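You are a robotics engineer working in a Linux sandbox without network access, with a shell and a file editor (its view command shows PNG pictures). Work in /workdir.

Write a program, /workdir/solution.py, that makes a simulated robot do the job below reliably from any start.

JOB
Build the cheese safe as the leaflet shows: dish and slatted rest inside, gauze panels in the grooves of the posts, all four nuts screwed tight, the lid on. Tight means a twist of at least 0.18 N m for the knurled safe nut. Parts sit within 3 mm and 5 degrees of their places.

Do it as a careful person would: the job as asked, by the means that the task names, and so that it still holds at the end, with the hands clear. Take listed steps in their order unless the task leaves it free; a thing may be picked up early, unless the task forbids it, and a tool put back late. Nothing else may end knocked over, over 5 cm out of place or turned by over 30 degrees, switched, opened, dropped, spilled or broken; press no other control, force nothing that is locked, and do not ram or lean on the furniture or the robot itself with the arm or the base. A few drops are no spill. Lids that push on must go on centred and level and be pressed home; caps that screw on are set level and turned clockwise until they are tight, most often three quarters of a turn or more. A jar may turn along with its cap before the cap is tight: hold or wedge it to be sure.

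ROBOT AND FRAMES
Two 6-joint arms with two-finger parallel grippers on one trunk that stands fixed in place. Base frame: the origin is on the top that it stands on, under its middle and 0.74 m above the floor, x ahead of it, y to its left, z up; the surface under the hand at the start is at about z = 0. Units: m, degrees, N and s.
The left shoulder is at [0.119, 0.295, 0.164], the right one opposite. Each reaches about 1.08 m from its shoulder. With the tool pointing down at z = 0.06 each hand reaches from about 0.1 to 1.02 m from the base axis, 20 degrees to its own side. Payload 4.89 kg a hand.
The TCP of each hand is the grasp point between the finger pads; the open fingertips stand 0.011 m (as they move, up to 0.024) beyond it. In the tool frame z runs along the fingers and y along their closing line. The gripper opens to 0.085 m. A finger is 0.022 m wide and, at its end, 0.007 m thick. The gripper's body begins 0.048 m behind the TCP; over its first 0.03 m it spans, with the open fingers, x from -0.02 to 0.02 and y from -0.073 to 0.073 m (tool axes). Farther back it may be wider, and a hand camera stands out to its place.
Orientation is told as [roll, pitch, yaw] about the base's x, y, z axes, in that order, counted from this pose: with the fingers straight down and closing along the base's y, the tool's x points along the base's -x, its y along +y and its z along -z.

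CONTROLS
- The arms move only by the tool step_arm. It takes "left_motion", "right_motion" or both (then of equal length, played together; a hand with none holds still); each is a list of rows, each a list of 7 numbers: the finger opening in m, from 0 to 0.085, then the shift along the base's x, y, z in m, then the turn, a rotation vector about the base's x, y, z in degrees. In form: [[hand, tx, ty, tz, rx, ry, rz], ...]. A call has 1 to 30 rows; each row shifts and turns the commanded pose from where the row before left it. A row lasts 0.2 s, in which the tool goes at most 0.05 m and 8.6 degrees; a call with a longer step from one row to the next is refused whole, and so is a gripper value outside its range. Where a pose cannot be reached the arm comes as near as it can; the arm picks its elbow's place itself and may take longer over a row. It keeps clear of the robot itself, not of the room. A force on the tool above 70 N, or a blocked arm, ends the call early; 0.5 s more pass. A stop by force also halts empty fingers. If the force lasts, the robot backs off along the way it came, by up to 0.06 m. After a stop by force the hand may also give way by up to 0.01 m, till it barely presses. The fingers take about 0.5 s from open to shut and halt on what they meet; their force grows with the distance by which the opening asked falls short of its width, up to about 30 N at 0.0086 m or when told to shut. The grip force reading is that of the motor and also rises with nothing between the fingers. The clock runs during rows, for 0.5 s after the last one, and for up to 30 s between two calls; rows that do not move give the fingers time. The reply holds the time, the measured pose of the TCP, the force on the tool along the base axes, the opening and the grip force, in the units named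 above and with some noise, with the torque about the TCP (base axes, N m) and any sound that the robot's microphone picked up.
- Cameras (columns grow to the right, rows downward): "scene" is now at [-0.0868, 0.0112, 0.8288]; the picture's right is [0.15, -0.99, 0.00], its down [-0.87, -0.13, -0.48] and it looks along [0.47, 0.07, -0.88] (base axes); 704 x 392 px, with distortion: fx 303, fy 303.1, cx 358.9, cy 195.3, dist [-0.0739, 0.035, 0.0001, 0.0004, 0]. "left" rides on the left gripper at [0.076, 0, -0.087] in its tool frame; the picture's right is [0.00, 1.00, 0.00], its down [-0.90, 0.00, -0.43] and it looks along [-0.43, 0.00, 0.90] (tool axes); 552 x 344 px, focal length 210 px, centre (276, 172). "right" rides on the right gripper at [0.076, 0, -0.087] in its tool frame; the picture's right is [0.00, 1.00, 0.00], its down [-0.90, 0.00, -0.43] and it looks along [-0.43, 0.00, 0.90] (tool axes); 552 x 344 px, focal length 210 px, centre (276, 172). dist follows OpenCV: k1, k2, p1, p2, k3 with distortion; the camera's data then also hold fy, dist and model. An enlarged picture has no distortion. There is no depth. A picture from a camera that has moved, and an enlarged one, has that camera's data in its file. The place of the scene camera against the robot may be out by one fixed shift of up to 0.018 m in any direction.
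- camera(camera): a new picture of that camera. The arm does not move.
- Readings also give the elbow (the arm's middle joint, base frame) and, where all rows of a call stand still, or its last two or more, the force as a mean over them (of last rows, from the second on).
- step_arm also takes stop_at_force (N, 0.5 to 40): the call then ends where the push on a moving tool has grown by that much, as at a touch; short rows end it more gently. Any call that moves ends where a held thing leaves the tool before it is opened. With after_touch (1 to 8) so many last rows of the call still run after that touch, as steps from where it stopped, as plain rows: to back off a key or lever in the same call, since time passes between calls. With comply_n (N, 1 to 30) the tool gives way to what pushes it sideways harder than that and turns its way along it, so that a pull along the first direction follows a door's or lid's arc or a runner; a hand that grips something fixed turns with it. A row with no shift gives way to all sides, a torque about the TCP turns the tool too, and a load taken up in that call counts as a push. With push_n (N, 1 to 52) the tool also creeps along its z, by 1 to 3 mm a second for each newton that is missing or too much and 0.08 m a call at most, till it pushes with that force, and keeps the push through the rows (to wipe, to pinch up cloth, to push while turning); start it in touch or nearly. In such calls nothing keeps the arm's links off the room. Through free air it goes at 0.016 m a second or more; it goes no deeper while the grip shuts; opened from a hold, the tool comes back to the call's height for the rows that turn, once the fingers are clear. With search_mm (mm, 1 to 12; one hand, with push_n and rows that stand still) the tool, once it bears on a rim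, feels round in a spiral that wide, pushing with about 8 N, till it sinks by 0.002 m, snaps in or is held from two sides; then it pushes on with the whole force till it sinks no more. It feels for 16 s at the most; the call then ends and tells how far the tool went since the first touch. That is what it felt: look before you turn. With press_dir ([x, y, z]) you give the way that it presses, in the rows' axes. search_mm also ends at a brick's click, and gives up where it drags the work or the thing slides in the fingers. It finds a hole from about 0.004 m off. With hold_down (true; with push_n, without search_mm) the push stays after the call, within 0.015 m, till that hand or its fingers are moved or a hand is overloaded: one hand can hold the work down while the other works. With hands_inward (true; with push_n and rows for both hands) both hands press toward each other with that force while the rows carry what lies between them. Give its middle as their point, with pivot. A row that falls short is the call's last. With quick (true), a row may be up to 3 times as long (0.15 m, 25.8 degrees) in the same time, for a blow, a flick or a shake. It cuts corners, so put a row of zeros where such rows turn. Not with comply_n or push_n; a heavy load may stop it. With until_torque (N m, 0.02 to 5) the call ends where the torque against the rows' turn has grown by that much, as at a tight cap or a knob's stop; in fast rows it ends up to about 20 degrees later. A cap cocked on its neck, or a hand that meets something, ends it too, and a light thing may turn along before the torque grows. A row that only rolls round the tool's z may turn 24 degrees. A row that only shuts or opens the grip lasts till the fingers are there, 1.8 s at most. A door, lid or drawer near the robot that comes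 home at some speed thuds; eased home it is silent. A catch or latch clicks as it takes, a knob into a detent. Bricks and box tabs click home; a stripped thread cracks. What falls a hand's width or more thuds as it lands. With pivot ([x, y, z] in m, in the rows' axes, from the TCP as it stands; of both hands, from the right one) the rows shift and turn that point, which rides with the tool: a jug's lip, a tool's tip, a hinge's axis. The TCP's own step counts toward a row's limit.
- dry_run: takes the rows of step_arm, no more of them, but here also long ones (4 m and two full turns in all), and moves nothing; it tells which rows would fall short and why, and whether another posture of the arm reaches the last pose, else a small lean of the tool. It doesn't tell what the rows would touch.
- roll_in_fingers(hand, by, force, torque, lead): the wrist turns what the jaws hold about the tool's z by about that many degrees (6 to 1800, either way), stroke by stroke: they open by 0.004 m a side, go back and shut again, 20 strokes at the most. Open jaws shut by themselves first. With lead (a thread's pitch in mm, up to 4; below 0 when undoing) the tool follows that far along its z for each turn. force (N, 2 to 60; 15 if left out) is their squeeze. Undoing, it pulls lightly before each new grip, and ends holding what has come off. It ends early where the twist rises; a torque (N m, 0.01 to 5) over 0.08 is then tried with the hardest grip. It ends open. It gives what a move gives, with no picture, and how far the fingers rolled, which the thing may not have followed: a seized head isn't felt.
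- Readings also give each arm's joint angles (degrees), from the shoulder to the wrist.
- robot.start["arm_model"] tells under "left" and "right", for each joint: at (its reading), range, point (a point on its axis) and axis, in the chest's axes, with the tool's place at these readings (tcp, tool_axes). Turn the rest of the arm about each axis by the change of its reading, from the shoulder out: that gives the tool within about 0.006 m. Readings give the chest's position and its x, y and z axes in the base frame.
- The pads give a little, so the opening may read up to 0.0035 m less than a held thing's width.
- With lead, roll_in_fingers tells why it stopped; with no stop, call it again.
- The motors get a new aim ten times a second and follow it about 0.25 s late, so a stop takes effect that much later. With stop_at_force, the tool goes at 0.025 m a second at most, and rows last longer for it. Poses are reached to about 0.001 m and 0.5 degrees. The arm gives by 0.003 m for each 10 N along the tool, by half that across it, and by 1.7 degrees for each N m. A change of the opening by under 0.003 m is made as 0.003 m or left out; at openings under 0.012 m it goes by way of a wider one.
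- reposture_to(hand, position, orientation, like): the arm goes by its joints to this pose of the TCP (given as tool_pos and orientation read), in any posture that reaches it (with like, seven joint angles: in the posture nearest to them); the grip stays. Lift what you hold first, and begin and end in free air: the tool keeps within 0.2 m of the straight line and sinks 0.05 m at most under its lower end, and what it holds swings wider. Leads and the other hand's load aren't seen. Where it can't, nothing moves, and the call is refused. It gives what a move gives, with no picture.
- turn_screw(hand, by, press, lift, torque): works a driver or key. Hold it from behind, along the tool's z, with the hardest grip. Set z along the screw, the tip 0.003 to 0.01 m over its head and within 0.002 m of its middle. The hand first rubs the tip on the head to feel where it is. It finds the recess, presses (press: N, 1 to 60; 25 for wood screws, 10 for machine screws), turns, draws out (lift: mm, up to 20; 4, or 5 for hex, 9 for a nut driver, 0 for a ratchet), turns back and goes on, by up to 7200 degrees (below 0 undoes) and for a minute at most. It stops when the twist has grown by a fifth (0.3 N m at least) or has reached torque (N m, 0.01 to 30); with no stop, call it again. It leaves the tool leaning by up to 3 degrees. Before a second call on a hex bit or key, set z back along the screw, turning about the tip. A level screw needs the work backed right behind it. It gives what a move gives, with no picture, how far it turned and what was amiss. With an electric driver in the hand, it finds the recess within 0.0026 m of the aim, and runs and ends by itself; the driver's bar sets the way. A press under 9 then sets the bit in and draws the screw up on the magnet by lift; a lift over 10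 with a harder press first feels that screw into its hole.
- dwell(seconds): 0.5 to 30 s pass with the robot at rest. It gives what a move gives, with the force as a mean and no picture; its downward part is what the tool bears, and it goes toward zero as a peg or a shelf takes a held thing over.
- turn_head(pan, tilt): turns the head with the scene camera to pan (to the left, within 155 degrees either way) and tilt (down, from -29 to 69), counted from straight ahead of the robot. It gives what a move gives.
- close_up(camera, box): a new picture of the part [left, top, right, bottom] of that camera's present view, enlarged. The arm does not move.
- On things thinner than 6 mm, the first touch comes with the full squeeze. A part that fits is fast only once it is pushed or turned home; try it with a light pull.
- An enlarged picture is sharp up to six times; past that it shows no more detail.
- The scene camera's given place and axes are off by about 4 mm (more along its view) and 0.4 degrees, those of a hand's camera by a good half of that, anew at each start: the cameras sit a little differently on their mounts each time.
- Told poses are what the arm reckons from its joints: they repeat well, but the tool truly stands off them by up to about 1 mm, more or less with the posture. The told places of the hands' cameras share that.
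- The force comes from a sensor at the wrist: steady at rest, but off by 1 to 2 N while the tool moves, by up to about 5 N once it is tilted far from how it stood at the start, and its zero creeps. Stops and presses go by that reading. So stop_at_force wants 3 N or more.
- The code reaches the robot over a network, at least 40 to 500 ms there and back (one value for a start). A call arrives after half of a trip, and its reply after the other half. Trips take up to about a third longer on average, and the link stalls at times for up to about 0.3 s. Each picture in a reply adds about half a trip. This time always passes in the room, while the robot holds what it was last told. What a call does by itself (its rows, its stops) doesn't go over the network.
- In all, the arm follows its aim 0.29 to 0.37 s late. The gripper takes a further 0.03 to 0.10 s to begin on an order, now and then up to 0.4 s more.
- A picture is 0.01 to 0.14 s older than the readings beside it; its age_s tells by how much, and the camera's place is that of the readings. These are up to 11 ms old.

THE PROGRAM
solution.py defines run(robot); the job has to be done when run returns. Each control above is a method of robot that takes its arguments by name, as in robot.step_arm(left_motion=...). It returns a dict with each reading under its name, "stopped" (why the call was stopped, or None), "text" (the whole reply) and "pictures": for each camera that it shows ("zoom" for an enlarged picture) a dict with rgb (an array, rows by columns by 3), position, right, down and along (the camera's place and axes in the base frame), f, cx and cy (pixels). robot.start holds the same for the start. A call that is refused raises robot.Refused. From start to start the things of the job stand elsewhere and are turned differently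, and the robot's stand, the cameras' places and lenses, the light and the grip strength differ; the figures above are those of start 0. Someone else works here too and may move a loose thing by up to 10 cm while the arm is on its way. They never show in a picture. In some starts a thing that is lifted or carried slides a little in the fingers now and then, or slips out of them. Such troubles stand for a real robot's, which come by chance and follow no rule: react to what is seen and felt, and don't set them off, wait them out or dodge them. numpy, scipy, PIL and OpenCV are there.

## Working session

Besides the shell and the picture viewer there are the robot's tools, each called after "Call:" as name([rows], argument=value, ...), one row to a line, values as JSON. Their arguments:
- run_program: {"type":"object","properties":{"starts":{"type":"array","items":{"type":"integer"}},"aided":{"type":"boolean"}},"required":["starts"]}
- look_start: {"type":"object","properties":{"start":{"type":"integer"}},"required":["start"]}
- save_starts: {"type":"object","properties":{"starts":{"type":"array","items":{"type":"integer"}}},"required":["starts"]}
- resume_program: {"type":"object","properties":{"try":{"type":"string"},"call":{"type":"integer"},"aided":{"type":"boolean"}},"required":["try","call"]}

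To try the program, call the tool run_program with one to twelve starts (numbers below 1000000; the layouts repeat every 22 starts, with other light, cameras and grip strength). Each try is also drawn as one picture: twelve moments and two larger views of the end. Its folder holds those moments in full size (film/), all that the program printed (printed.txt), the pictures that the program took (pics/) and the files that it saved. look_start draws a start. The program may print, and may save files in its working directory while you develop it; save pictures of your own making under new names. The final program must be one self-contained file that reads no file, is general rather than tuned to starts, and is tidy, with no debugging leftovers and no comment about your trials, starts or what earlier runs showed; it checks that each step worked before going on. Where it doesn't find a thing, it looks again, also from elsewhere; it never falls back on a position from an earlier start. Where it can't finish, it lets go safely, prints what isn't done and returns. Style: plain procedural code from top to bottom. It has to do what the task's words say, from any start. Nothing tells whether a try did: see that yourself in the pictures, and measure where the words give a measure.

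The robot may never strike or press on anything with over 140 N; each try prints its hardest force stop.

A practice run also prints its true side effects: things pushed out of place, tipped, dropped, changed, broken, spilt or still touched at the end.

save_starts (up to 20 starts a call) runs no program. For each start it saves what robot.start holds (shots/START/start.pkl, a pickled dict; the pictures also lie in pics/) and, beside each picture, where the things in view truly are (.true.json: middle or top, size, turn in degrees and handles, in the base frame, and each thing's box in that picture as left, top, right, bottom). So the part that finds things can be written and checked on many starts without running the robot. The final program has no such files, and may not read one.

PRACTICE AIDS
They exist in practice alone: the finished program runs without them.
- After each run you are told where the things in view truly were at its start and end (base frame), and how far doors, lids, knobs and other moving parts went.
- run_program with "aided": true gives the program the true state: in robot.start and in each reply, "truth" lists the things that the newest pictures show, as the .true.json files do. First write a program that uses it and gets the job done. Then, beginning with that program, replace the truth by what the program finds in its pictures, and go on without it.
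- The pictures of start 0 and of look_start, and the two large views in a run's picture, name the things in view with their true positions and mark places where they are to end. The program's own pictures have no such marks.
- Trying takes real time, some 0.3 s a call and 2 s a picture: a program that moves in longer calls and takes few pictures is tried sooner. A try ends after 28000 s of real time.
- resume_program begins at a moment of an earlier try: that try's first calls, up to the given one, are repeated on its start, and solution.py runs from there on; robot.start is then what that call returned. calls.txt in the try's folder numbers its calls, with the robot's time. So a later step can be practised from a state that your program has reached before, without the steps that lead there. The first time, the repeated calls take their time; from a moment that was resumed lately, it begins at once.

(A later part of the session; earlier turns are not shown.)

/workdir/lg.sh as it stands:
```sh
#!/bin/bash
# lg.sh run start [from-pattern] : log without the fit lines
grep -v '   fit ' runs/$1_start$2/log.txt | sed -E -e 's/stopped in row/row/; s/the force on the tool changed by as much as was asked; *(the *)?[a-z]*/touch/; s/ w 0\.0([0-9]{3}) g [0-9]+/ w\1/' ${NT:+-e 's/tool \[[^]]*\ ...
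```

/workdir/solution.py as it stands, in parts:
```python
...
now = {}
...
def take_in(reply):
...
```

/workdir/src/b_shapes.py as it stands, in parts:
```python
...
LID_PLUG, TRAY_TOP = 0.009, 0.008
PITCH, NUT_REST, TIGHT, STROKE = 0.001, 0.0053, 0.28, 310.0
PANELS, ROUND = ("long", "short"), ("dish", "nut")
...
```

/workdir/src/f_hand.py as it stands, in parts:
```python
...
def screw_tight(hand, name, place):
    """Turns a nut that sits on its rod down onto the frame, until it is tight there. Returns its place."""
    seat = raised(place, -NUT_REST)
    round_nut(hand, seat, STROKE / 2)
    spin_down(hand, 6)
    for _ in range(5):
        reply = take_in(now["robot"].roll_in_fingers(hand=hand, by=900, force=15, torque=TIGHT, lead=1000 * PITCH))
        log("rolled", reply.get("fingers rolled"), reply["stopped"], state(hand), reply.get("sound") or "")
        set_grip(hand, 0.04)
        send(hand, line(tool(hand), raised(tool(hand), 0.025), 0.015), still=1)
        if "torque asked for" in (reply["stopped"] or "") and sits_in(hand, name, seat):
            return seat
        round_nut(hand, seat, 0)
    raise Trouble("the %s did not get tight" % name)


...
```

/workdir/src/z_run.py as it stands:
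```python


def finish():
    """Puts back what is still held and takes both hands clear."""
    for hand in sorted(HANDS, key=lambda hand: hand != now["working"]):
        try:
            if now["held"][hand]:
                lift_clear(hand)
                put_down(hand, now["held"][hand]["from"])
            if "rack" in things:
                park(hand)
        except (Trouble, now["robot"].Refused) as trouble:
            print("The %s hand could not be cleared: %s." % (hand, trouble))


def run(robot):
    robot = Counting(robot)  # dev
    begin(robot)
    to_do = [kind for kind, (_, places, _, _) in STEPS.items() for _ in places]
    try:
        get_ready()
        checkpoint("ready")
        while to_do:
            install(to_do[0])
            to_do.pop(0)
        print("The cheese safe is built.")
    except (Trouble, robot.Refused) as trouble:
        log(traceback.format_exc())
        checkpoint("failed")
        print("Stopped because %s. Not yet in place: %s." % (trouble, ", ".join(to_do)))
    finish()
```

```bash
cd /workdir; W=260 ./lg.sh 025 147 "plan nut"; tail -30 runs/025_start147/calls.txt | cut -c1-200; cat runs/025_start147/printed.txt | tail
```

```text
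 688.6 plan nut 2 cost 0.41 [0.0 0.0 26.8 | 0.0 0.0 -160.0]
 702.0 at grasp nut 2 True [-0.4 -0.1 -0.4 | 0.2 -0.3 -0.1] tool [321.0 -498.8 35.6 | -0.1 -0.4 -48.0] F [0.3, 0.4, 0.4] T [-0.05, 0.06, 0.01] w384
 703.1 closed tool [321.0 -498.8 35.7 | -0.1 -0.4 -48.0] F [0.5, 0.2, 0.7] T [0.02, 0.1, 0.01] w267
 705.8 held nut 2 [-0.1 0.2 0.0 | 0.0 -0.0 0.0] 0.72 wide [-0.3 0.2 0.5 | 0.0 -1.0 0.0] 0.73 
 710.7 held nut 2 [-0.5 0.6 -0.0 | 0.0 -0.0 0.0] 0.63 wide [-1.1 0.6 1.0 | -0.0 -1.2 0.0] 0.66 
 712.4 held nut 2 [-0.4 0.6 -0.0 | 0.0 -0.0 0.0] 0.58 wide [-1.0 0.5 1.1 | -0.0 -1.3 0.0] 0.61 
 712.4 lined up [-0.3 -0.3 24.9 | 0.0 -0.0 0.3] safe [410.2 -51.8 0.4 | 0.2 -0.3 89.9]
 712.4 CHECKPOINT nut 2 lined up call 439 wall 158 cpu 8
 717.0 entry 11 radius 0.0018 True [-0.1 -0.1 3.4 | 0.0 -0.1 0.2] tool [473.3 41.8 179.7 | 0.2 -0.1 30.2] F [0.2, 0.8, 0.0] T [-0.07, 0.06, 0.0] w267
 718.6 STOP row 5 (right hand): touch [473.5 42.1 176.5 | 0.2 -0.2 30.2] F [0.1, 0.7, 0.9] T [-0.1, -0.01, -0.02] w267 
 718.6 seated [-0.4 -0.4 0.2 | 0.0 -0.0 0.2] tool [473.5 42.1 176.5 | 0.2 -0.2 30.2] F [0.1, 0.7, 0.9] T [-0.1, -0.01, -0.02] w267
 721.8 placed nut 2 [-0.1 -1.1 0.0 | 0.1 0.4 0.0] 0.70
 731.9 at nut [0.1 -1.1 0.2 | -0.2 -0.0 0.1] tool [473.4 43.0 174.3 | -0.1 -0.2 -170.2] F [0.6, 0.3, 0.6] T [-0.03, 0.11, -0.01] w360
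 737.0 stroke None tool [473.8 42.2 172.5 | -0.3 -0.1 -120.3] F [0.2, 0.5, 0.7] T [-0.03, -0.01, -0.03] w248
 746.2 stroke None tool [473.7 42.2 172.9 | -0.1 0.3 -120.2] F [0.1, 0.3, 0.5] T [-0.15, -0.03, 0.01] w248
 755.0 stroke None tool [473.4 42.3 173.2 | -0.3 0.3 -120.3] F [0.4, -0.2, 0.2] T [0.09, 0.01, 0.03] w248
 762.9 stroke None tool [473.5 42.7 172.7 | -0.2 0.2 -120.0] F [-0.2, 0.3, 0.4] T [-0.11, -0.14, 0.0] w248
 771.4 stroke None tool [473.5 42.7 173.0 | -0.4 0.3 -120.0] F [-0.2, 0.0, 0.3] T [-0.02, 0.03, -0.02] w248
 779.7 stroke None tool [473.4 42.6 173.1 | -0.2 0.3 -120.2] F [0.3, 1.0, 0.6] T [-0.14, 0.08, -0.01] w248
 801.2 rolled 270.0 the twist at the wrist rose to the torque asked for tool [473.9 41.9 172.7 | 0.0 0.2 -56.9] F [0.3, 0.6, 0.1] T [-0.07, 0.08, -0.01] w384 
 803.5 placed nut 2 [0.2 -0.3 -0.2 | 0.4 0.2 0.0] 0.67
 803.5 CHECKPOINT nut 2 done call 468 wall 532 cpu 9
 803.5 [{'name': 'knurled safe nut', 'centre': [0.16, -0.379, 0.009], 'size': [0.027, 0.027, 0.017], 'yaw': 120.0, 'tilt': 0, 'foot_top_z': [0.0, 0.017]}, {'name': 'knurled safe nut', 'centre': [0.275, -0.491, 0.017], 'size': [0.027, 0.027, 0.017], 'yaw': 19.0
 812.8 at nut [-0.6 0.3 0.2 | -0.0 -0.0 0.3] tool [473.6 43.5 173.9 | 0.4 0.0 33.8] F [0.4, 0.1, 0.7] T [0.01, 0.08, 0.02] w353
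 824.1 0.2 1.0 the twist at the wrist rose to the torque asked for None tool [473.5 43.5 174.0 | 0.2 0.0 33.6] F [0.3, 0.6, 0.1] T [-0.06, 0.08, -0.01] w384
 824.1 [(90.0, [0.411, -0.052, 0.08]), (-33.0, [0.473, 0.043, 0.151])]
 830.9 0.4 60.0 None None tool [473.7 43.0 173.7 | 0.1 0.4 -26.0] F [0.6, 0.5, 0.6] T [-0.05, 0.13, -0.01] w381
 830.9 [(90.0, [0.411, -0.052, 0.08])]
 837.9 0.6 60.0 None None tool [473.1 43.2 173.6 | 0.1 0.4 -86.1] F [0.5, 0.2, 0.5] T [-0.02, 0.11, -0.01] w409
 837.9 [(90.0, [0.411, -0.052, 0.08]), (-34.0, [0.473, 0.043, 0.151])]
 851.3 0.9 60.0 None None tool [473.0 43.0 173.3 | -0.1 0.1 -84.7] F [0.2, 0.6, 0.4] T [-0.06, 0.07, 0.0] w412
 851.3 [(90.0, [0.411, -0.052, 0.08]), (-34.0, [0.473, 0.043, 0.151])]
453 741.7 s step_arm
454 746.2 s step_arm
455 750.1 s step_arm
456 755.0 s step_arm
457 758.8 s step_arm
458 762.9 s step_arm
459 766.8 s step_arm
460 771.4 s step_arm
461 775.2 s step_arm
462 779.7 s step_arm
463 783.6 s step_arm
464 801.2 s roll_in_fingers
465 802.0 s step_arm
466 803.5 s step_arm
467 803.6 s camera
468 803.9 s close_up
469 804.1 s camera
470 805.6 s step_arm
471 809.3 s step_arm
472 809.4 s camera
473 810.5 s step_arm
474 812.8 s step_arm
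475 824.1 s roll_in_fingers
476 824.1 s camera
477 830.9 s roll_in_fingers
478 830.9 s camera
479 837.9 s roll_in_fingers
480 838.0 s camera
481 851.3 s roll_in_fingers
482 851.3 s camera
```

```bash
cd /workdir && cat ed.py; python3 - <<'E'
import re
p='src/f_hand.py'; s=open(p).read()
s=s.replace('''    for _ in range(5):
        reply = take_in(now["robot"].roll_in_fingers(hand=hand, by=900, force=15, torque=TIGHT, lead=1000 * PITCH))''','''    for torque in TWISTS:
        reply = take_in(now["robot"].roll_in_fingers(hand=hand, by=720, force=25, torque=torque, lead=1000 * PITCH))''')
open(p,'w').write(s)
p='src/b_shapes.py'; s=open(p).read()
s=s.replace("PITCH, NUT_REST, TIGHT, STROKE = 0.001, 0.0053, 0.28, 310.0","PITCH, NUT_REST, STROKE, TWISTS = 0.001, 0.0053, 310.0, (0.28, 0.28, 0.25, 0.22, 0.21)")
open(p,'w').write(s)
E
grep -n "TIGHT" src/*.py; ./build.sh src/z_run.py; python3 -m pyflakes solution.py 2>/dev/null | head; nproc
```

```text
def sub(f,a,b,n=1):
    p='/workdir/src/'+f; s=open(p).read()
    assert s.count(a)>=1,(f,a[:60],s.count(a))
    assert n!=1 or s.count(a)==1,(f,a[:60],s.count(a))
    open(p,'w').write(s.replace(a,b))
def func(f,name,new):
    """replace a top-level function"""
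    import re
    p='/workdir/src/'+f; s=open(p).read()
    a=s.index('def '+name+'('); m=re.search(r'\n\n\n(?=\S)|\n*\Z',s[a:])
    b=a+m.start()
    if new.strip(): s=s[:a]+new.strip('\n')+s[b:]
    else: s=s[:a]+s[b:].lstrip('\n')
    open(p,'w').write(s)
2
```

```bash
cd /workdir; grep -n "TWISTS" solution.py; tail -22 solution.py; grep -c BLOB solution.py; ls runs | tail -3
```

```text
105:PITCH, NUT_REST, STROKE, TWISTS = 0.001, 0.0053, 310.0, (0.28, 0.28, 0.25, 0.22, 0.21)
1579:    for torque in TWISTS:
            if "rack" in things:
                park(hand)
        except (Trouble, now["robot"].Refused) as trouble:
            print("The %s hand could not be cleared: %s." % (hand, trouble))


def run(robot):
    robot = Counting(robot)  # dev
    begin(robot)
    to_do = [kind for kind, (_, places, _, _) in STEPS.items() for _ in places]
    try:
        get_ready()
        checkpoint("ready")
        while to_do:
            install(to_do[0])
            to_do.pop(0)
        print("The cheese safe is built.")
    except (Trouble, robot.Refused) as trouble:
        log(traceback.format_exc())
        checkpoint("failed")
        print("Stopped because %s. Not yet in place: %s." % (trouble, ", ".join(to_do)))
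    finish()
0
023_start170
024_start147
025_start147
```

Call:
run_program(starts=[176,177,178,179,180,181,182,183,184,185,186,187])

```text
start 176: the program ran to its end; ended at 54 s after 26 calls; force stops 0; side effects: none; picture: runs/026_start176/film.png
truly, at the start (base frame, m): cheese safe base middle [0.189, 0.101, 0.08], turned -86.0 degrees; grooved safe post middle [0.225, 0.484, 0.066], turned 90.0 degrees; grooved safe post middle [0.225, 0.418, 0.066], turned 90.0 degrees; grooved safe post middle [0.225, 0.352, 0.066], turned 90.0 degrees; grooved safe post middle [0.225, 0.286, 0.066], turned 90.0 degrees; long gauze panel middle [0.375, 0.385, 0.063], turned -90.0 degrees; long gauze panel middle [0.44, 0.385, 0.063], turned -90.0 degrees; short gauze panel middle [0.305, 0.454, 0.063], turned -90.0 degrees; short gauze panel middle [0.305, 0.316, 0.063], turned -90.0 degrees; little vinegar dish middle [0.581, 0.27, 0.015], turned -147.0 degrees; slatted cheese rest middle [0.567, 0.452, 0.03], turned -89.0 degrees; safe top frame middle [0.386, -0.285, 0.024], turned -90.0 degrees; cheese safe lid middle [0.242, -0.233, 0.03], turned -90.0 degrees; knurled safe nut middle [0.149, -0.229, 0.009], turned 124.0 degrees; knurled safe nut middle [0.205, -0.401, 0.017], turned 96.0 degrees; knurled safe nut middle [0.271, -0.347, 0.017], turned -90.0 degrees
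truly, at the end (base frame, m): cheese safe base middle [0.189, 0.101, 0.08], turned -86.0 degrees; grooved safe post middle [0.225, 0.484, 0.066], turned 90.0 degrees; grooved safe post middle [0.225, 0.418, 0.066], turned 90.0 degrees; grooved safe post middle [0.225, 0.352, 0.066], turned 90.0 degrees; grooved safe post middle [0.225, 0.286, 0.066], turned 90.0 degrees; long gauze panel middle [0.375, 0.385, 0.063], turned -90.0 degrees; long gauze panel middle [0.44, 0.385, 0.063], turned -90.0 degrees; short gauze panel middle [0.305, 0.454, 0.063], turned -90.0 degrees; short gauze panel middle [0.305, 0.316, 0.063], turned -90.0 degrees; little vinegar dish middle [0.581, 0.27, 0.015], turned -147.0 degrees; slatted cheese rest middle [0.567, 0.452, 0.03], turned -89.0 degrees; safe top frame middle [0.386, -0.285, 0.024], turned -90.0 degrees; cheese safe lid middle [0.242, -0.233, 0.03], turned -90.0 degrees; knurled safe nut middle [0.149, -0.229, 0.009], turned 124.0 degrees; knurled safe nut middle [0.271, -0.347, 0.017], turned -90.0 degrees; knurled safe nut middle [0.271, -0.399, 0.017], turned -90.0 degrees
Stopped because the right hand felt the base at a wrong height. Not yet in place: dish, rest, post, post, post, post, long, long, short, short, frame, nut, nut, nut, nut, lid.

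start 177: the program ran to its end; ended at 1762 s after 709 calls; force stops 0; side effects: none; picture: runs/026_start177/film.png
truly, at the start (base frame, m): cheese safe base middle [0.186, 0.068, 0.08], turned -67.0 degrees; grooved safe post middle [0.225, 0.484, 0.066], turned 90.0 degrees; grooved safe post middle [0.225, 0.418, 0.066], turned 90.0 degrees; grooved safe post middle [0.225, 0.352, 0.066], turned 90.0 degrees; grooved safe post middle [0.225, 0.286, 0.066], turned 90.0 degrees; long gauze panel middle [0.375, 0.385, 0.063], turned -90.0 degrees; long gauze panel middle [0.44, 0.385, 0.063], turned -90.0 degrees; short gauze panel middle [0.305, 0.454, 0.063], turned -90.0 degrees; short gauze panel middle [0.305, 0.316, 0.063], turned -90.0 degrees; little vinegar dish middle [0.551, 0.24, 0.014], turned 110.0 degrees; slatted cheese rest middle [0.602, 0.5, 0.026], turned 86.0 degrees; safe top frame middle [0.386, -0.285, 0.024], turned -90.0 degrees; cheese safe lid middle [0.242, -0.233, 0.03], turned -90.0 degrees; knurled safe nut middle [0.215, -0.399, 0.017], turned -90.0 degrees; knurled safe nut middle [0.271, -0.347, 0.017], turned -90.0 degrees; knurled safe nut middle [0.26, -0.416, 0.017], turned 38.0 degrees
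truly, at the end (base frame, m): cheese safe base middle [0.409, 0.045, 0.08], turned -93.0 degrees; grooved safe post middle [0.476, 0.137, 0.073], turned 177.0 degrees; grooved safe post middle [0.352, 0.143, 0.073], turned -93.0 degrees; grooved safe post middle [0.343, -0.047, 0.073], turned -3.0 degrees; grooved safe post middle [0.467, -0.053, 0.073], turned 88.0 degrees; long gauze panel middle [0.347, 0.048, 0.076], turned 87.0 degrees; long gauze panel middle [0.471, 0.042, 0.076], turned 87.0 degrees; short gauze panel middle [0.404, -0.05, 0.076], turned 177.0 degrees; short gauze panel middle [0.414, 0.14, 0.076], turned 177.0 degrees; little vinegar dish middle [0.409, 0.045, 0.025], turned 75.0 degrees; slatted cheese rest middle [0.409, 0.045, 0.037], turned -93.0 degrees; safe top frame middle [0.409, 0.045, 0.137], turned -93.0 degrees; cheese safe lid middle [0.41, 0.044, 0.157], turned -93.0 degrees; knurled safe nut middle [0.343, -0.047, 0.151], turned 162.0 degrees; knurled safe nut middle [0.352, 0.143, 0.151], turned -73.0 degrees; knurled safe nut middle [0.476, 0.136, 0.151], turned -39.0 degrees
The cheese safe is built.

start 178: the program ran to its end; ended at 1432 s after 634 calls; force stops 0; side effects: none; picture: runs/026_start178/film.png
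truly, at the start (base frame, m): cheese safe base middle [0.21, 0.177, 0.08], turned -27.0 degrees; grooved safe post middle [0.225, 0.584, 0.066], turned 90.0 degrees; grooved safe post middle [0.225, 0.518, 0.066], turned 90.0 degrees; grooved safe post middle [0.225, 0.452, 0.066], turned 90.0 degrees; grooved safe post middle [0.225, 0.386, 0.066], turned 90.0 degrees; long gauze panel middle [0.375, 0.485, 0.063], turned -90.0 degrees; long gauze panel middle [0.44, 0.485, 0.063], turned -90.0 degrees; short gauze panel middle [0.305, 0.554, 0.063], turned -90.0 degrees; short gauze panel middle [0.305, 0.416, 0.063], turned -90.0 degrees; little vinegar dish middle [0.562, 0.373, 0.018], turned 34.0 degrees; slatted cheese rest middle [0.576, 0.61, 0.022], turned 140.0 degrees; safe top frame middle [0.386, -0.185, 0.024], turned -90.0 degrees; cheese safe lid middle [0.242, -0.133, 0.03], turned -90.0 degrees; knurled safe nut middle [0.146, -0.157, 0.009], turned -39.0 degrees; knurled safe nut middle [0.215, -0.299, 0.017], turned -90.0 degrees; knurled safe nut middle [0.271, -0.247, 0.017], turned -90.0 degrees
truly, at the end (base frame, m): cheese safe base middle [0.41, 0.146, 0.08], turned -89.0 degrees; grooved safe post middle [0.349, 0.05, 0.073], turned 0.0 degrees; grooved safe post middle [0.473, 0.052, 0.073], turned 91.0 degrees; short gauze panel middle [0.411, 0.051, 0.076], turned -179.0 degrees; little vinegar dish middle [0.409, 0.147, 0.025], turned -5.0 degrees; slatted cheese rest middle [0.41, 0.146, 0.037], turned 91.0 degrees; safe top frame middle [0.41, 0.146, 0.137], turned -89.0 degrees; cheese safe lid middle [0.41, 0.146, 0.157], turned -89.0 degrees; knurled safe nut middle [0.473, 0.052, 0.151], turned -51.0 degrees; knurled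 safe nut middle [0.346, 0.24, 0.151], turned -84.0 degrees; knurled safe nut middle [0.47, 0.242, 0.151], turned -100.0 degrees; knurled safe nut middle [0.349, 0.05, 0.151], turned -83.0 degrees; cheese safe leaflet middle [0.581, -0.267, 0.133], turned -89.0 degrees; safe shelf board middle [0.54, 0.485, 0.004], turned -90.0 degrees; safe lid board middle [0.33, -0.185, 0.009], turned -90.0 degrees; safe panel board middle [0.33, 0.485, 0.01], turned -90.0 degrees
The cheese safe is built.

start 179: the program ran to its end; ended at 1360 s after 713 calls; force stops 0; side effects: cs long0 is still touched; picture: runs/026_start179/film.png
truly, at the start (base frame, m): cheese safe base middle [0.201, 0.06, 0.08], turned 99.0 degrees; grooved safe post middle [0.275, 0.484, 0.066], turned 90.0 degrees; grooved safe post middle [0.275, 0.418, 0.066], turned 90.0 degrees; grooved safe post middle [0.275, 0.352, 0.066], turned 90.0 degrees; grooved safe post middle [0.275, 0.286, 0.066], turned 90.0 degrees; long gauze panel middle [0.425, 0.385, 0.063], turned -90.0 degrees; long gauze panel middle [0.49, 0.385, 0.063], turned -90.0 degrees; short gauze panel middle [0.355, 0.454, 0.063], turned -90.0 degrees; short gauze panel middle [0.355, 0.316, 0.063], turned -90.0 degrees; little vinegar dish middle [0.635, 0.269, 0.018], turned -9.0 degrees; slatted cheese rest middle [0.65, 0.484, 0.026], turned -117.0 degrees; safe top frame middle [0.436, -0.285, 0.024], turned -90.0 degrees; cheese safe lid middle [0.292, -0.233, 0.03], turned -90.0 degrees; knurled safe nut middle [0.265, -0.399, 0.017], turned -90.0 degrees; knurled safe nut middle [0.321, -0.347, 0.017], turned -90.0 degrees; knurled safe nut middle [0.321, -0.399, 0.017], turned -90.0 degrees
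truly, at the end (base frame, m): cheese safe base middle [0.417, 0.069, 0.08], turned 99.0 degrees; grooved safe post middle [0.341, 0.153, 0.073], turned -79.0 degrees; grooved safe post middle [0.463, 0.172, 0.073], turned 98.0 degrees; grooved safe post middle [0.37, -0.035, 0.073], turned 7.0 degrees; grooved safe post middle [0.493, -0.016, 0.073], turned 100.0 degrees; long gauze panel middle [0.474, 0.094, 0.27], turned 99.0 degrees; long gauze panel middle [0.496, 0.367, 0.063], turned -90.0 degrees; short gauze panel middle [0.355, 0.454, 0.063], turned -90.0 degrees; short gauze panel middle [0.355, 0.316, 0.063], turned -90.0 degrees; little vinegar dish middle [0.416, 0.068, 0.025], turned -16.0 degrees; slatted cheese rest middle [0.416, 0.068, 0.037], turned 99.0 degrees; safe top frame middle [0.436, -0.285, 0.024], turned -90.0 degrees; cheese safe lid middle [0.292, -0.233, 0.03], turned -90.0 degrees; knurled safe nut middle [0.099, -0.274, 0.009], turned -4.0 degrees; knurled safe nut middle [0.265, -0.399, 0.017], turned -90.0 degrees; knurled safe nut middle [0.321, -0.347, 0.017], turned -90.0 degrees
Stopped because the left arm has no clear way. Not yet in place: long, short, short, frame, nut, nut, nut, nut, lid.
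The left hand could not be cleared: the left arm has no clear way.

start 180: the program ran to its end; ended at 1571 s after 651 calls; force stops 0; side effects: none; picture: runs/026_start180/film.png
truly, at the start (base frame, m): cheese safe base middle [0.196, 0.146, 0.08], turned 82.0 degrees; grooved safe post middle [0.275, 0.534, 0.066], turned 90.0 degrees; grooved safe post middle [0.275, 0.468, 0.066], turned 90.0 degrees; grooved safe post middle [0.275, 0.402, 0.066], turned 90.0 degrees; grooved safe post middle [0.275, 0.336, 0.066], turned 90.0 degrees; long gauze panel middle [0.425, 0.435, 0.063], turned -90.0 degrees; long gauze panel middle [0.49, 0.435, 0.063], turned -90.0 degrees; short gauze panel middle [0.355, 0.504, 0.063], turned -90.0 degrees; short gauze panel middle [0.355, 0.366, 0.063], turned -90.0 degrees; little vinegar dish middle [0.618, 0.343, 0.018], turned 3.0 degrees; slatted cheese rest middle [0.632, 0.477, 0.03], turned 117.0 degrees; safe top frame middle [0.436, -0.235, 0.024], turned -90.0 degrees; cheese safe lid middle [0.292, -0.183, 0.03], turned -90.0 degrees; knurled safe nut middle [0.072, -0.177, 0.009], turned 142.0 degrees; knurled safe nut middle [0.265, -0.349, 0.017], turned -90.0 degrees; knurled safe nut middle [0.419, -0.089, 0.01], turned 127.0 degrees
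truly, at the end (base frame, m): cheese safe base middle [0.409, 0.089, 0.08], turned 91.0 degrees; grooved safe post middle [0.346, 0.184, 0.073], turned -90.0 degrees; grooved safe post middle [0.348, -0.006, 0.073], turned 1.0 degrees; grooved safe post middle [0.472, -0.005, 0.073], turned 91.0 degrees; long gauze panel middle [0.347, 0.089, 0.076], turned 90.0 degrees; short gauze panel middle [0.411, -0.005, 0.076], turned -179.0 degrees; little vinegar dish middle [0.409, 0.089, 0.025], turned -57.0 degrees; slatted cheese rest middle [0.409, 0.09, 0.037], turned 91.0 degrees; safe top frame middle [0.41, 0.089, 0.137], turned -89.0 degrees; cheese safe lid middle [0.41, 0.09, 0.157], turned -89.0 degrees; knurled safe nut middle [0.348, -0.006, 0.151], turned 120.0 degrees; knurled safe nut middle [0.47, 0.185, 0.151], turned -38.0 degrees; knurled safe nut middle [0.346, 0.184, 0.151], turned 68.0 degrees; knurled safe nut middle [0.472, -0.005, 0.151], turned 130.0 degrees; cheese safe leaflet middle [0.634, -0.305, 0.133], turned -90.0 degrees; safe shelf board middle [0.59, 0.435, 0.004], turned -90.0 degrees
The cheese safe is built.

start 181: the program ran to its end; ended at 1921 s after 824 calls; force stops 0; side effects: none; picture: runs/026_start181/film.png
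truly, at the start (base frame, m): cheese safe base middle [0.215, 0.055, 0.08], turned -102.0 degrees; grooved safe post middle [0.275, 0.434, 0.066], turned 90.0 degrees; grooved safe post middle [0.275, 0.368, 0.066], turned 90.0 degrees; grooved safe post middle [0.275, 0.302, 0.066], turned 90.0 degrees; grooved safe post middle [0.275, 0.236, 0.066], turned 90.0 degrees; long gauze panel middle [0.425, 0.335, 0.063], turned -90.0 degrees; long gauze panel middle [0.49, 0.335, 0.063], turned -90.0 degrees; short gauze panel middle [0.355, 0.404, 0.063], turned -90.0 degrees; short gauze panel middle [0.355, 0.266, 0.063], turned -90.0 degrees; little vinegar dish middle [0.636, 0.251, 0.018], turned -103.0 degrees; slatted cheese rest middle [0.626, 0.422, 0.03], turned 100.0 degrees; safe top frame middle [0.436, -0.335, 0.024], turned -90.0 degrees; cheese safe lid middle [0.292, -0.283, 0.03], turned -90.0 degrees; knurled safe nut middle [0.21, -0.43, 0.009], turned -160.0 degrees; knurled safe nut middle [0.277, -0.421, 0.017], turned 100.0 degrees; knurled safe nut middle [0.321, -0.397, 0.017], turned -90.0 degrees
truly, at the end (base frame, m): cheese safe base middle [0.42, -0.015, 0.08], turned -95.0 degrees; grooved safe post middle [0.35, -0.104, 0.073], turned -5.0 degrees; grooved safe post middle [0.474, -0.115, 0.073], turned 85.0 degrees; long gauze panel middle [0.358, -0.009, 0.076], turned 85.0 degrees; short gauze panel middle [0.412, -0.109, 0.076], turned 175.0 degrees; little vinegar dish middle [0.419, -0.014, 0.025], turned -158.0 degrees; slatted cheese rest middle [0.419, -0.015, 0.037], turned -95.0 degrees; safe top frame middle [0.42, -0.015, 0.137], turned 85.0 degrees; cheese safe lid middle [0.42, -0.016, 0.157], turned -95.0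 degrees; knurled safe nut middle [0.366, 0.085, 0.151], turned -114.0 degrees; knurled safe nut middle [0.35, -0.104, 0.151], turned 145.0 degrees; knurled safe nut middle [0.473, -0.115, 0.151], turned -38.0 degrees; knurled safe nut middle [0.489, 0.075, 0.151], turned -45.0 degrees; cheese safe leaflet middle [0.627, -0.41, 0.133], turned -90.0 degrees; safe shelf board middle [0.602, 0.359, 0.004], turned -94.0 degrees; safe lid board middle [0.38, -0.335, 0.009], turned -90.0 degrees
The cheese safe is built.

start 182: the program ran to its end; ended at 1909 s after 652 calls; force stops 0; side effects: none; picture: runs/026_start182/film.png
truly, at the start (base frame, m): cheese safe base middle [0.192, 0.049, 0.08], turned 93.0 degrees; grooved safe post middle [0.225, 0.484, 0.066], turned 90.0 degrees; grooved safe post middle [0.225, 0.418, 0.066], turned 90.0 degrees; grooved safe post middle [0.225, 0.352, 0.066], turned 90.0 degrees; grooved safe post middle [0.225, 0.286, 0.066], turned 90.0 degrees; long gauze panel middle [0.375, 0.385, 0.063], turned -90.0 degrees; long gauze panel middle [0.44, 0.385, 0.063], turned -90.0 degrees; short gauze panel middle [0.305, 0.454, 0.063], turned -90.0 degrees; short gauze panel middle [0.305, 0.316, 0.063], turned -90.0 degrees; little vinegar dish middle [0.542, 0.299, 0.018], turned 124.0 degrees; slatted cheese rest middle [0.595, 0.425, 0.03], turned 93.0 degrees; safe top frame middle [0.386, -0.285, 0.024], turned -90.0 degrees; cheese safe lid middle [0.242, -0.233, 0.03], turned -90.0 degrees; knurled safe nut middle [0.176, -0.392, 0.009], turned 153.0 degrees; knurled safe nut middle [0.271, -0.347, 0.017], turned -90.0 degrees; knurled safe nut middle [0.271, -0.399, 0.017], turned -90.0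 degrees
truly, at the end (base frame, m): cheese safe base middle [0.405, 0.051, 0.08], turned 91.0 degrees; grooved safe post middle [0.343, 0.145, 0.073], turned -89.0 degrees; grooved safe post middle [0.345, -0.045, 0.073], turned 0.0 degrees; grooved safe post middle [0.469, -0.044, 0.073], turned 91.0 degrees; long gauze panel middle [0.344, 0.05, 0.076], turned 91.0 degrees; short gauze panel middle [0.407, -0.044, 0.076], turned -180.0 degrees; little vinegar dish middle [0.405, 0.051, 0.025], turned 66.0 degrees; slatted cheese rest middle [0.405, 0.051, 0.037], turned -89.0 degrees; safe top frame middle [0.405, 0.051, 0.137], turned -90.0 degrees; cheese safe lid middle [0.405, 0.051, 0.157], turned -89.0 degrees; knurled safe nut middle [0.466, 0.147, 0.151], turned -36.0 degrees; knurled safe nut middle [0.469, -0.043, 0.151], turned 176.0 degrees; knurled safe nut middle [0.345, -0.045, 0.151], turned -44.0 degrees; knurled safe nut middle [0.342, 0.145, 0.151], turned -11.0 degrees; cheese safe leaflet middle [0.577, -0.36, 0.133], turned -90.0 degrees; safe shelf board middle [0.544, 0.416, 0.004], turned -91.0 degrees
The cheese safe is built.

start 183: the program ran to its end; ended at 1881 s after 868 calls; force stops 0; side effects: none; picture: runs/026_start183/film.png
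truly, at the start (base frame, m): cheese safe base middle [0.2, 0.059, 0.08], turned -126.0 degrees; grooved safe post middle [0.275, 0.534, 0.066], turned 90.0 degrees; grooved safe post middle [0.275, 0.468, 0.066], turned 90.0 degrees; grooved safe post middle [0.275, 0.402, 0.066], turned 90.0 degrees; grooved safe post middle [0.275, 0.336, 0.066], turned 90.0 degrees; long gauze panel middle [0.425, 0.435, 0.063], turned -90.0 degrees; long gauze panel middle [0.49, 0.435, 0.063], turned -90.0 degrees; short gauze panel middle [0.355, 0.504, 0.063], turned -90.0 degrees; short gauze panel middle [0.355, 0.366, 0.063], turned -90.0 degrees; little vinegar dish middle [0.607, 0.298, 0.018], turned 68.0 degrees; slatted cheese rest middle [0.622, 0.446, 0.03], turned 93.0 degrees; safe top frame middle [0.436, -0.235, 0.024], turned -90.0 degrees; cheese safe lid middle [0.292, -0.183, 0.03], turned -90.0 degrees; knurled safe nut middle [0.246, -0.356, 0.017], turned 89.0 degrees; knurled safe nut middle [0.321, -0.297, 0.017], turned -90.0 degrees; knurled safe nut middle [0.321, -0.349, 0.017], turned -90.0 degrees
truly, at the end (base frame, m): cheese safe base middle [0.405, 0.091, 0.08], turned -91.0 degrees; grooved safe post middle [0.468, 0.185, 0.073], turned 180.0 degrees; grooved safe post middle [0.344, 0.186, 0.073], turned -91.0 degrees; grooved safe post middle [0.343, -0.004, 0.073], turned 0.0 degrees; grooved safe post middle [0.467, -0.005, 0.073], turned 90.0 degrees; long gauze panel middle [0.467, 0.089, 0.076], turned 89.0 degrees; long gauze panel middle [0.344, 0.091, 0.076], turned 90.0 degrees; short gauze panel middle [0.405, -0.005, 0.076], turned 179.0 degrees; short gauze panel middle [0.407, 0.185, 0.076], turned 179.0 degrees;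 little vinegar dish middle [0.406, 0.091, 0.025], turned 31.0 degrees; slatted cheese rest middle [0.406, 0.091, 0.037], turned -91.0 degrees; safe top frame middle [0.405, 0.09, 0.137], turned -91.0 degrees; cheese safe lid middle [0.292, -0.183, 0.03], turned -90.0 degrees; knurled safe nut middle [0.058, -0.264, 0.009], turned 73.0 degrees; knurled safe nut middle [0.344, 0.186, 0.152], turned -107.0 degrees; knurled safe nut middle [0.467, -0.005, 0.151], turned -132.0 degrees
Stopped because the nut 23 could not be set in. Not yet in place: nut, nut, lid.

start 184: the program ran to its end; ended at 1740 s after 729 calls; force stops 0; side effects: none; picture: runs/026_start184/film.png
truly, at the start (base frame, m): cheese safe base middle [0.212, 0.044, 0.08], turned 88.0 degrees; grooved safe post middle [0.275, 0.484, 0.066], turned 90.0 degrees; grooved safe post middle [0.275, 0.418, 0.066], turned 90.0 degrees; grooved safe post middle [0.275, 0.352, 0.066], turned 90.0 degrees; grooved safe post middle [0.275, 0.286, 0.066], turned 90.0 degrees; long gauze panel middle [0.425, 0.385, 0.063], turned -90.0 degrees; long gauze panel middle [0.49, 0.385, 0.063], turned -90.0 degrees; short gauze panel middle [0.355, 0.454, 0.063], turned -90.0 degrees; short gauze panel middle [0.355, 0.316, 0.063], turned -90.0 degrees; little vinegar dish middle [0.581, 0.27, 0.018], turned 28.0 degrees; slatted cheese rest middle [0.624, 0.4, 0.03], turned 106.0 degrees; safe top frame middle [0.436, -0.285, 0.024], turned -90.0 degrees; cheese safe lid middle [0.292, -0.233, 0.03], turned -90.0 degrees; knurled safe nut middle [0.241, -0.394, 0.017], turned -30.0 degrees; knurled safe nut middle [0.321, -0.347, 0.017], turned -90.0 degrees; knurled safe nut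 middle [0.321, -0.399, 0.017], turned -90.0 degrees
truly, at the end (base frame, m): cheese safe base middle [0.401, 0.039, 0.08], turned 92.0 degrees; grooved safe post middle [0.46, 0.137, 0.073], turned -179.0 degrees; grooved safe post middle [0.336, 0.132, 0.073], turned -88.0 degrees; grooved safe post middle [0.343, -0.057, 0.073], turned 2.0 degrees; grooved safe post middle [0.467, -0.053, 0.073], turned 92.0 degrees; long gauze panel middle [0.464, 0.042, 0.076], turned 92.0 degrees; long gauze panel middle [0.34, 0.037, 0.076], turned 92.0 degrees; short gauze panel middle [0.405, -0.055, 0.076], turned -178.0 degrees; short gauze panel middle [0.398, 0.135, 0.076], turned -178.0 degrees; little vinegar dish middle [0.401, 0.04, 0.025], turned -11.0 degrees; slatted cheese rest middle [0.401, 0.039, 0.037], turned 92.0 degrees; safe top frame middle [0.402, 0.04, 0.137], turned -88.0 degrees; cheese safe lid middle [0.402, 0.04, 0.157], turned -88.0 degrees; knurled safe nut middle [0.46, 0.137, 0.151], turned -174.0 degrees; knurled safe nut middle [0.336, 0.132, 0.151], turned 8.0 degrees; knurled safe nut middle [0.467, -0.053, 0.151], turned -53.0 degrees
The cheese safe is built.

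start 185: the program crashed; ended at 1625 s after 718 calls; force stops 0; side effects: none; picture: runs/026_start185/film.png
truly, at the start (base frame, m): cheese safe base middle [0.201, 0.023, 0.08], turned 116.0 degrees; grooved safe post middle [0.275, 0.434, 0.066], turned 90.0 degrees; grooved safe post middle [0.275, 0.368, 0.066], turned 90.0 degrees; grooved safe post middle [0.275, 0.302, 0.066], turned 90.0 degrees; grooved safe post middle [0.275, 0.236, 0.066], turned 90.0 degrees; long gauze panel middle [0.425, 0.335, 0.063], turned -90.0 degrees; long gauze panel middle [0.49, 0.335, 0.063], turned -90.0 degrees; short gauze panel middle [0.355, 0.404, 0.063], turned -90.0 degrees; short gauze panel middle [0.355, 0.266, 0.063], turned -90.0 degrees; little vinegar dish middle [0.644, 0.26, 0.018], turned -96.0 degrees; slatted cheese rest middle [0.617, 0.424, 0.026], turned -65.0 degrees; safe top frame middle [0.436, -0.335, 0.024], turned -90.0 degrees; cheese safe lid middle [0.292, -0.283, 0.03], turned -90.0 degrees; knurled safe nut middle [0.23, -0.46, 0.01], turned 58.0 degrees; knurled safe nut middle [0.321, -0.397, 0.017], turned -90.0 degrees; knurled safe nut middle [0.321, -0.449, 0.017], turned -90.0 degrees
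truly, at the end (base frame, m): cheese safe base middle [0.404, -0.007, 0.08], turned 89.0 degrees; grooved safe post middle [0.468, 0.088, 0.073], turned 179.0 degrees; grooved safe post middle [0.341, -0.101, 0.073], turned -1.0 degrees; grooved safe post middle [0.465, -0.102, 0.073], turned 89.0 degrees; long gauze panel middle [0.467, -0.007, 0.076], turned 89.0 degrees; long gauze panel middle [0.342, -0.006, 0.076], turned 89.0 degrees; short gauze panel middle [0.404, -0.102, 0.076], turned 179.0 degrees; short gauze panel middle [0.406, 0.089, 0.076], turned -1.0 degrees; little vinegar dish middle [0.404, -0.007, 0.025], turned -155.0 degrees; slatted cheese rest middle [0.404, -0.007, 0.037], turned -91.0 degrees; safe top frame middle [0.404, -0.007, 0.137], turned 89.0 degrees; cheese safe lid middle [0.292, -0.283, 0.03], turned -90.0 degrees; knurled safe nut middle [0.133, -0.341, 0.009], turned 92.0 degrees; knurled safe nut middle [0.341, -0.101, 0.151], turned 60.0 degrees; knurled safe nut middle [0.465, -0.103, 0.151], turned -21.0 degrees; knurled safe nut middle [0.344, 0.089, 0.151], turned -25.0 degrees
Traceback (most recent call last):
  File "solution.py", line 1861, in run
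    install(to_do[0])
    ~~~~~~~^^^^^^^^^^
  File "solution.py", line 1792, in install
    place = set_in(name)
  File "solution.py", line 1746, in set_in
    return restack(name)
  File "solution.py", line 1731, in restack
    places = [] if things[name]["kind"] in PANELS else spare_places(name, landings)
                                                       ~~~~~~~~~~~~^^^^^^^^^^^^^^^^
  File "solution.py", line 1711, in spare_places
    if solid_gap(moved(T, part_spheres(kind)), others) > 0.02:
       ~~~~~~~~~^^^^^^^^^^^^^^^^^^^^^^^^^^^^^^^^^^^^^^
  File "solution.py", line 375, in solid_gap
    return (np.linalg.norm(np.maximum(out, 0), axis=2) + np.minimum(out.max(2), 0) - spheres[:, 3]).min()
           ~~~~~~~~~~~~~~~~~~~~~~~~~~~~~~~~~~~~~~~~~~~~~~~~~~~~~~~~~~~~~~~~~~~~~~~~~~~~~~~~~~~~~~~~~~~~^^
ValueError: zero-size array to reduction operation minimum which has no identity

start 186: the program ran to its end; ended at 887 s after 411 calls; force stops 0; side effects: none; picture: runs/026_start186/film.png
truly, at the start (base frame, m): cheese safe base middle [0.211, 0.13, 0.08], turned 81.0 degrees; grooved safe post middle [0.275, 0.584, 0.066], turned 90.0 degrees; grooved safe post middle [0.275, 0.518, 0.066], turned 90.0 degrees; grooved safe post middle [0.275, 0.452, 0.066], turned 90.0 degrees; grooved safe post middle [0.275, 0.386, 0.066], turned 90.0 degrees; long gauze panel middle [0.425, 0.485, 0.063], turned -90.0 degrees; long gauze panel middle [0.49, 0.485, 0.063], turned -90.0 degrees; short gauze panel middle [0.355, 0.554, 0.063], turned -90.0 degrees; short gauze panel middle [0.355, 0.416, 0.063], turned -90.0 degrees; little vinegar dish middle [0.596, 0.342, 0.014], turned 166.0 degrees; slatted cheese rest middle [0.638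, 0.572, 0.026], turned 64.0 degrees; safe top frame middle [0.436, -0.185, 0.024], turned -90.0 degrees; cheese safe lid middle [0.292, -0.133, 0.03], turned -90.0 degrees; knurled safe nut middle [0.15, -0.145, 0.009], turned 36.0 degrees; knurled safe nut middle [0.244, -0.313, 0.017], turned -121.0 degrees; knurled safe nut middle [0.313, -0.253, 0.017], turned 44.0 degrees
truly, at the end (base frame, m): cheese safe base middle [0.409, 0.15, 0.08], turned 93.0 degrees; grooved safe post middle [0.466, 0.249, 0.073], turned -179.0 degrees; grooved safe post middle [0.342, 0.241, 0.073], turned -86.0 degrees; grooved safe post middle [0.353, 0.052, 0.073], turned 3.0 degrees; grooved safe post middle [0.477, 0.059, 0.073], turned 93.0 degrees; long gauze panel middle [0.476, 0.501, 0.023], turned -89.0 degrees; long gauze panel middle [0.348, 0.146, 0.076], turned 93.0 degrees; short gauze panel middle [0.355, 0.554, 0.063], turned -90.0 degrees; short gauze panel middle [0.355, 0.416, 0.063], turned -90.0 degrees; little vinegar dish middle [0.41, 0.15, 0.025], turned -155.0 degrees; slatted cheese rest middle [0.409, 0.15, 0.037], turned -87.0 degrees; safe top frame middle [0.436, -0.185, 0.024], turned -90.0 degrees; cheese safe lid middle [0.292, -0.133, 0.03], turned -90.0 degrees; knurled safe nut middle [0.15, -0.145, 0.009], turned 36.0 degrees; knurled safe nut middle [0.244, -0.313, 0.017], turned -121.0 degrees; knurled safe nut middle [0.313, -0.253, 0.017], turned 44.0 degrees
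Stopped because no hand can take the long 0. Not yet in place: long, short, short, frame, nut, nut, nut, nut, lid.

start 187: the program ran to its end; ended at 1543 s after 644 calls; force stops 0; side effects: none; picture: runs/026_start187/film.png
truly, at the start (base frame, m): cheese safe base middle [0.194, -0.01, 0.08], turned -176.0 degrees; grooved safe post middle [0.225, 0.484, 0.066], turned 90.0 degrees; grooved safe post middle [0.225, 0.418, 0.066], turned 90.0 degrees; grooved safe post middle [0.225, 0.352, 0.066], turned 90.0 degrees; grooved safe post middle [0.225, 0.286, 0.066], turned 90.0 degrees; long gauze panel middle [0.375, 0.385, 0.063], turned -90.0 degrees; long gauze panel middle [0.44, 0.385, 0.063], turned -90.0 degrees; short gauze panel middle [0.305, 0.454, 0.063], turned -90.0 degrees; short gauze panel middle [0.305, 0.316, 0.063], turned -90.0 degrees; little vinegar dish middle [0.606, 0.246, 0.014], turned -132.0 degrees; slatted cheese rest middle [0.571, 0.403, 0.03], turned 100.0 degrees; safe top frame middle [0.386, -0.285, 0.024], turned -90.0 degrees; cheese safe lid middle [0.242, -0.233, 0.03], turned -90.0 degrees; knurled safe nut middle [0.092, -0.314, 0.009], turned 161.0 degrees; knurled safe nut middle [0.401, -0.136, 0.009], turned 173.0 degrees; knurled safe nut middle [0.271, -0.347, 0.017], turned -90.0 degrees
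truly, at the end (base frame, m): cheese safe base middle [0.407, 0.049, 0.08], turned -90.0 degrees; grooved safe post middle [0.468, 0.144, 0.073], turned -180.0 degrees; grooved safe post middle [0.345, 0.143, 0.073], turned -90.0 degrees; grooved safe post middle [0.346, -0.047, 0.073], turned 0.0 degrees; grooved safe post middle [0.47, -0.046, 0.073], turned 91.0 degrees; long gauze panel middle [0.345, 0.048, 0.076], turned 90.0 degrees; long gauze panel middle [0.469, 0.049, 0.076], turned 90.0 degrees; short gauze panel middle [0.407, -0.047, 0.076], turned -180.0 degrees; short gauze panel middle [0.407, 0.143, 0.076], turned -180.0 degrees; little vinegar dish middle [0.407, 0.048, 0.025], turned -155.0 degrees; slatted cheese rest middle [0.407, 0.048, 0.037], turned -90.0 degrees; safe top frame middle [0.407, 0.048, 0.137], turned -90.0 degrees; cheese safe lid middle [0.407, 0.049, 0.157], turned -90.0 degrees; knurled safe nut middle [0.346, -0.047, 0.151], turned 94.0 degrees; knurled safe nut middle [0.468, 0.144, 0.151], turned 99.0 degrees; knurled safe nut middle [0.47, -0.046, 0.151], turned -33.0 degrees
The cheese safe is built.
```

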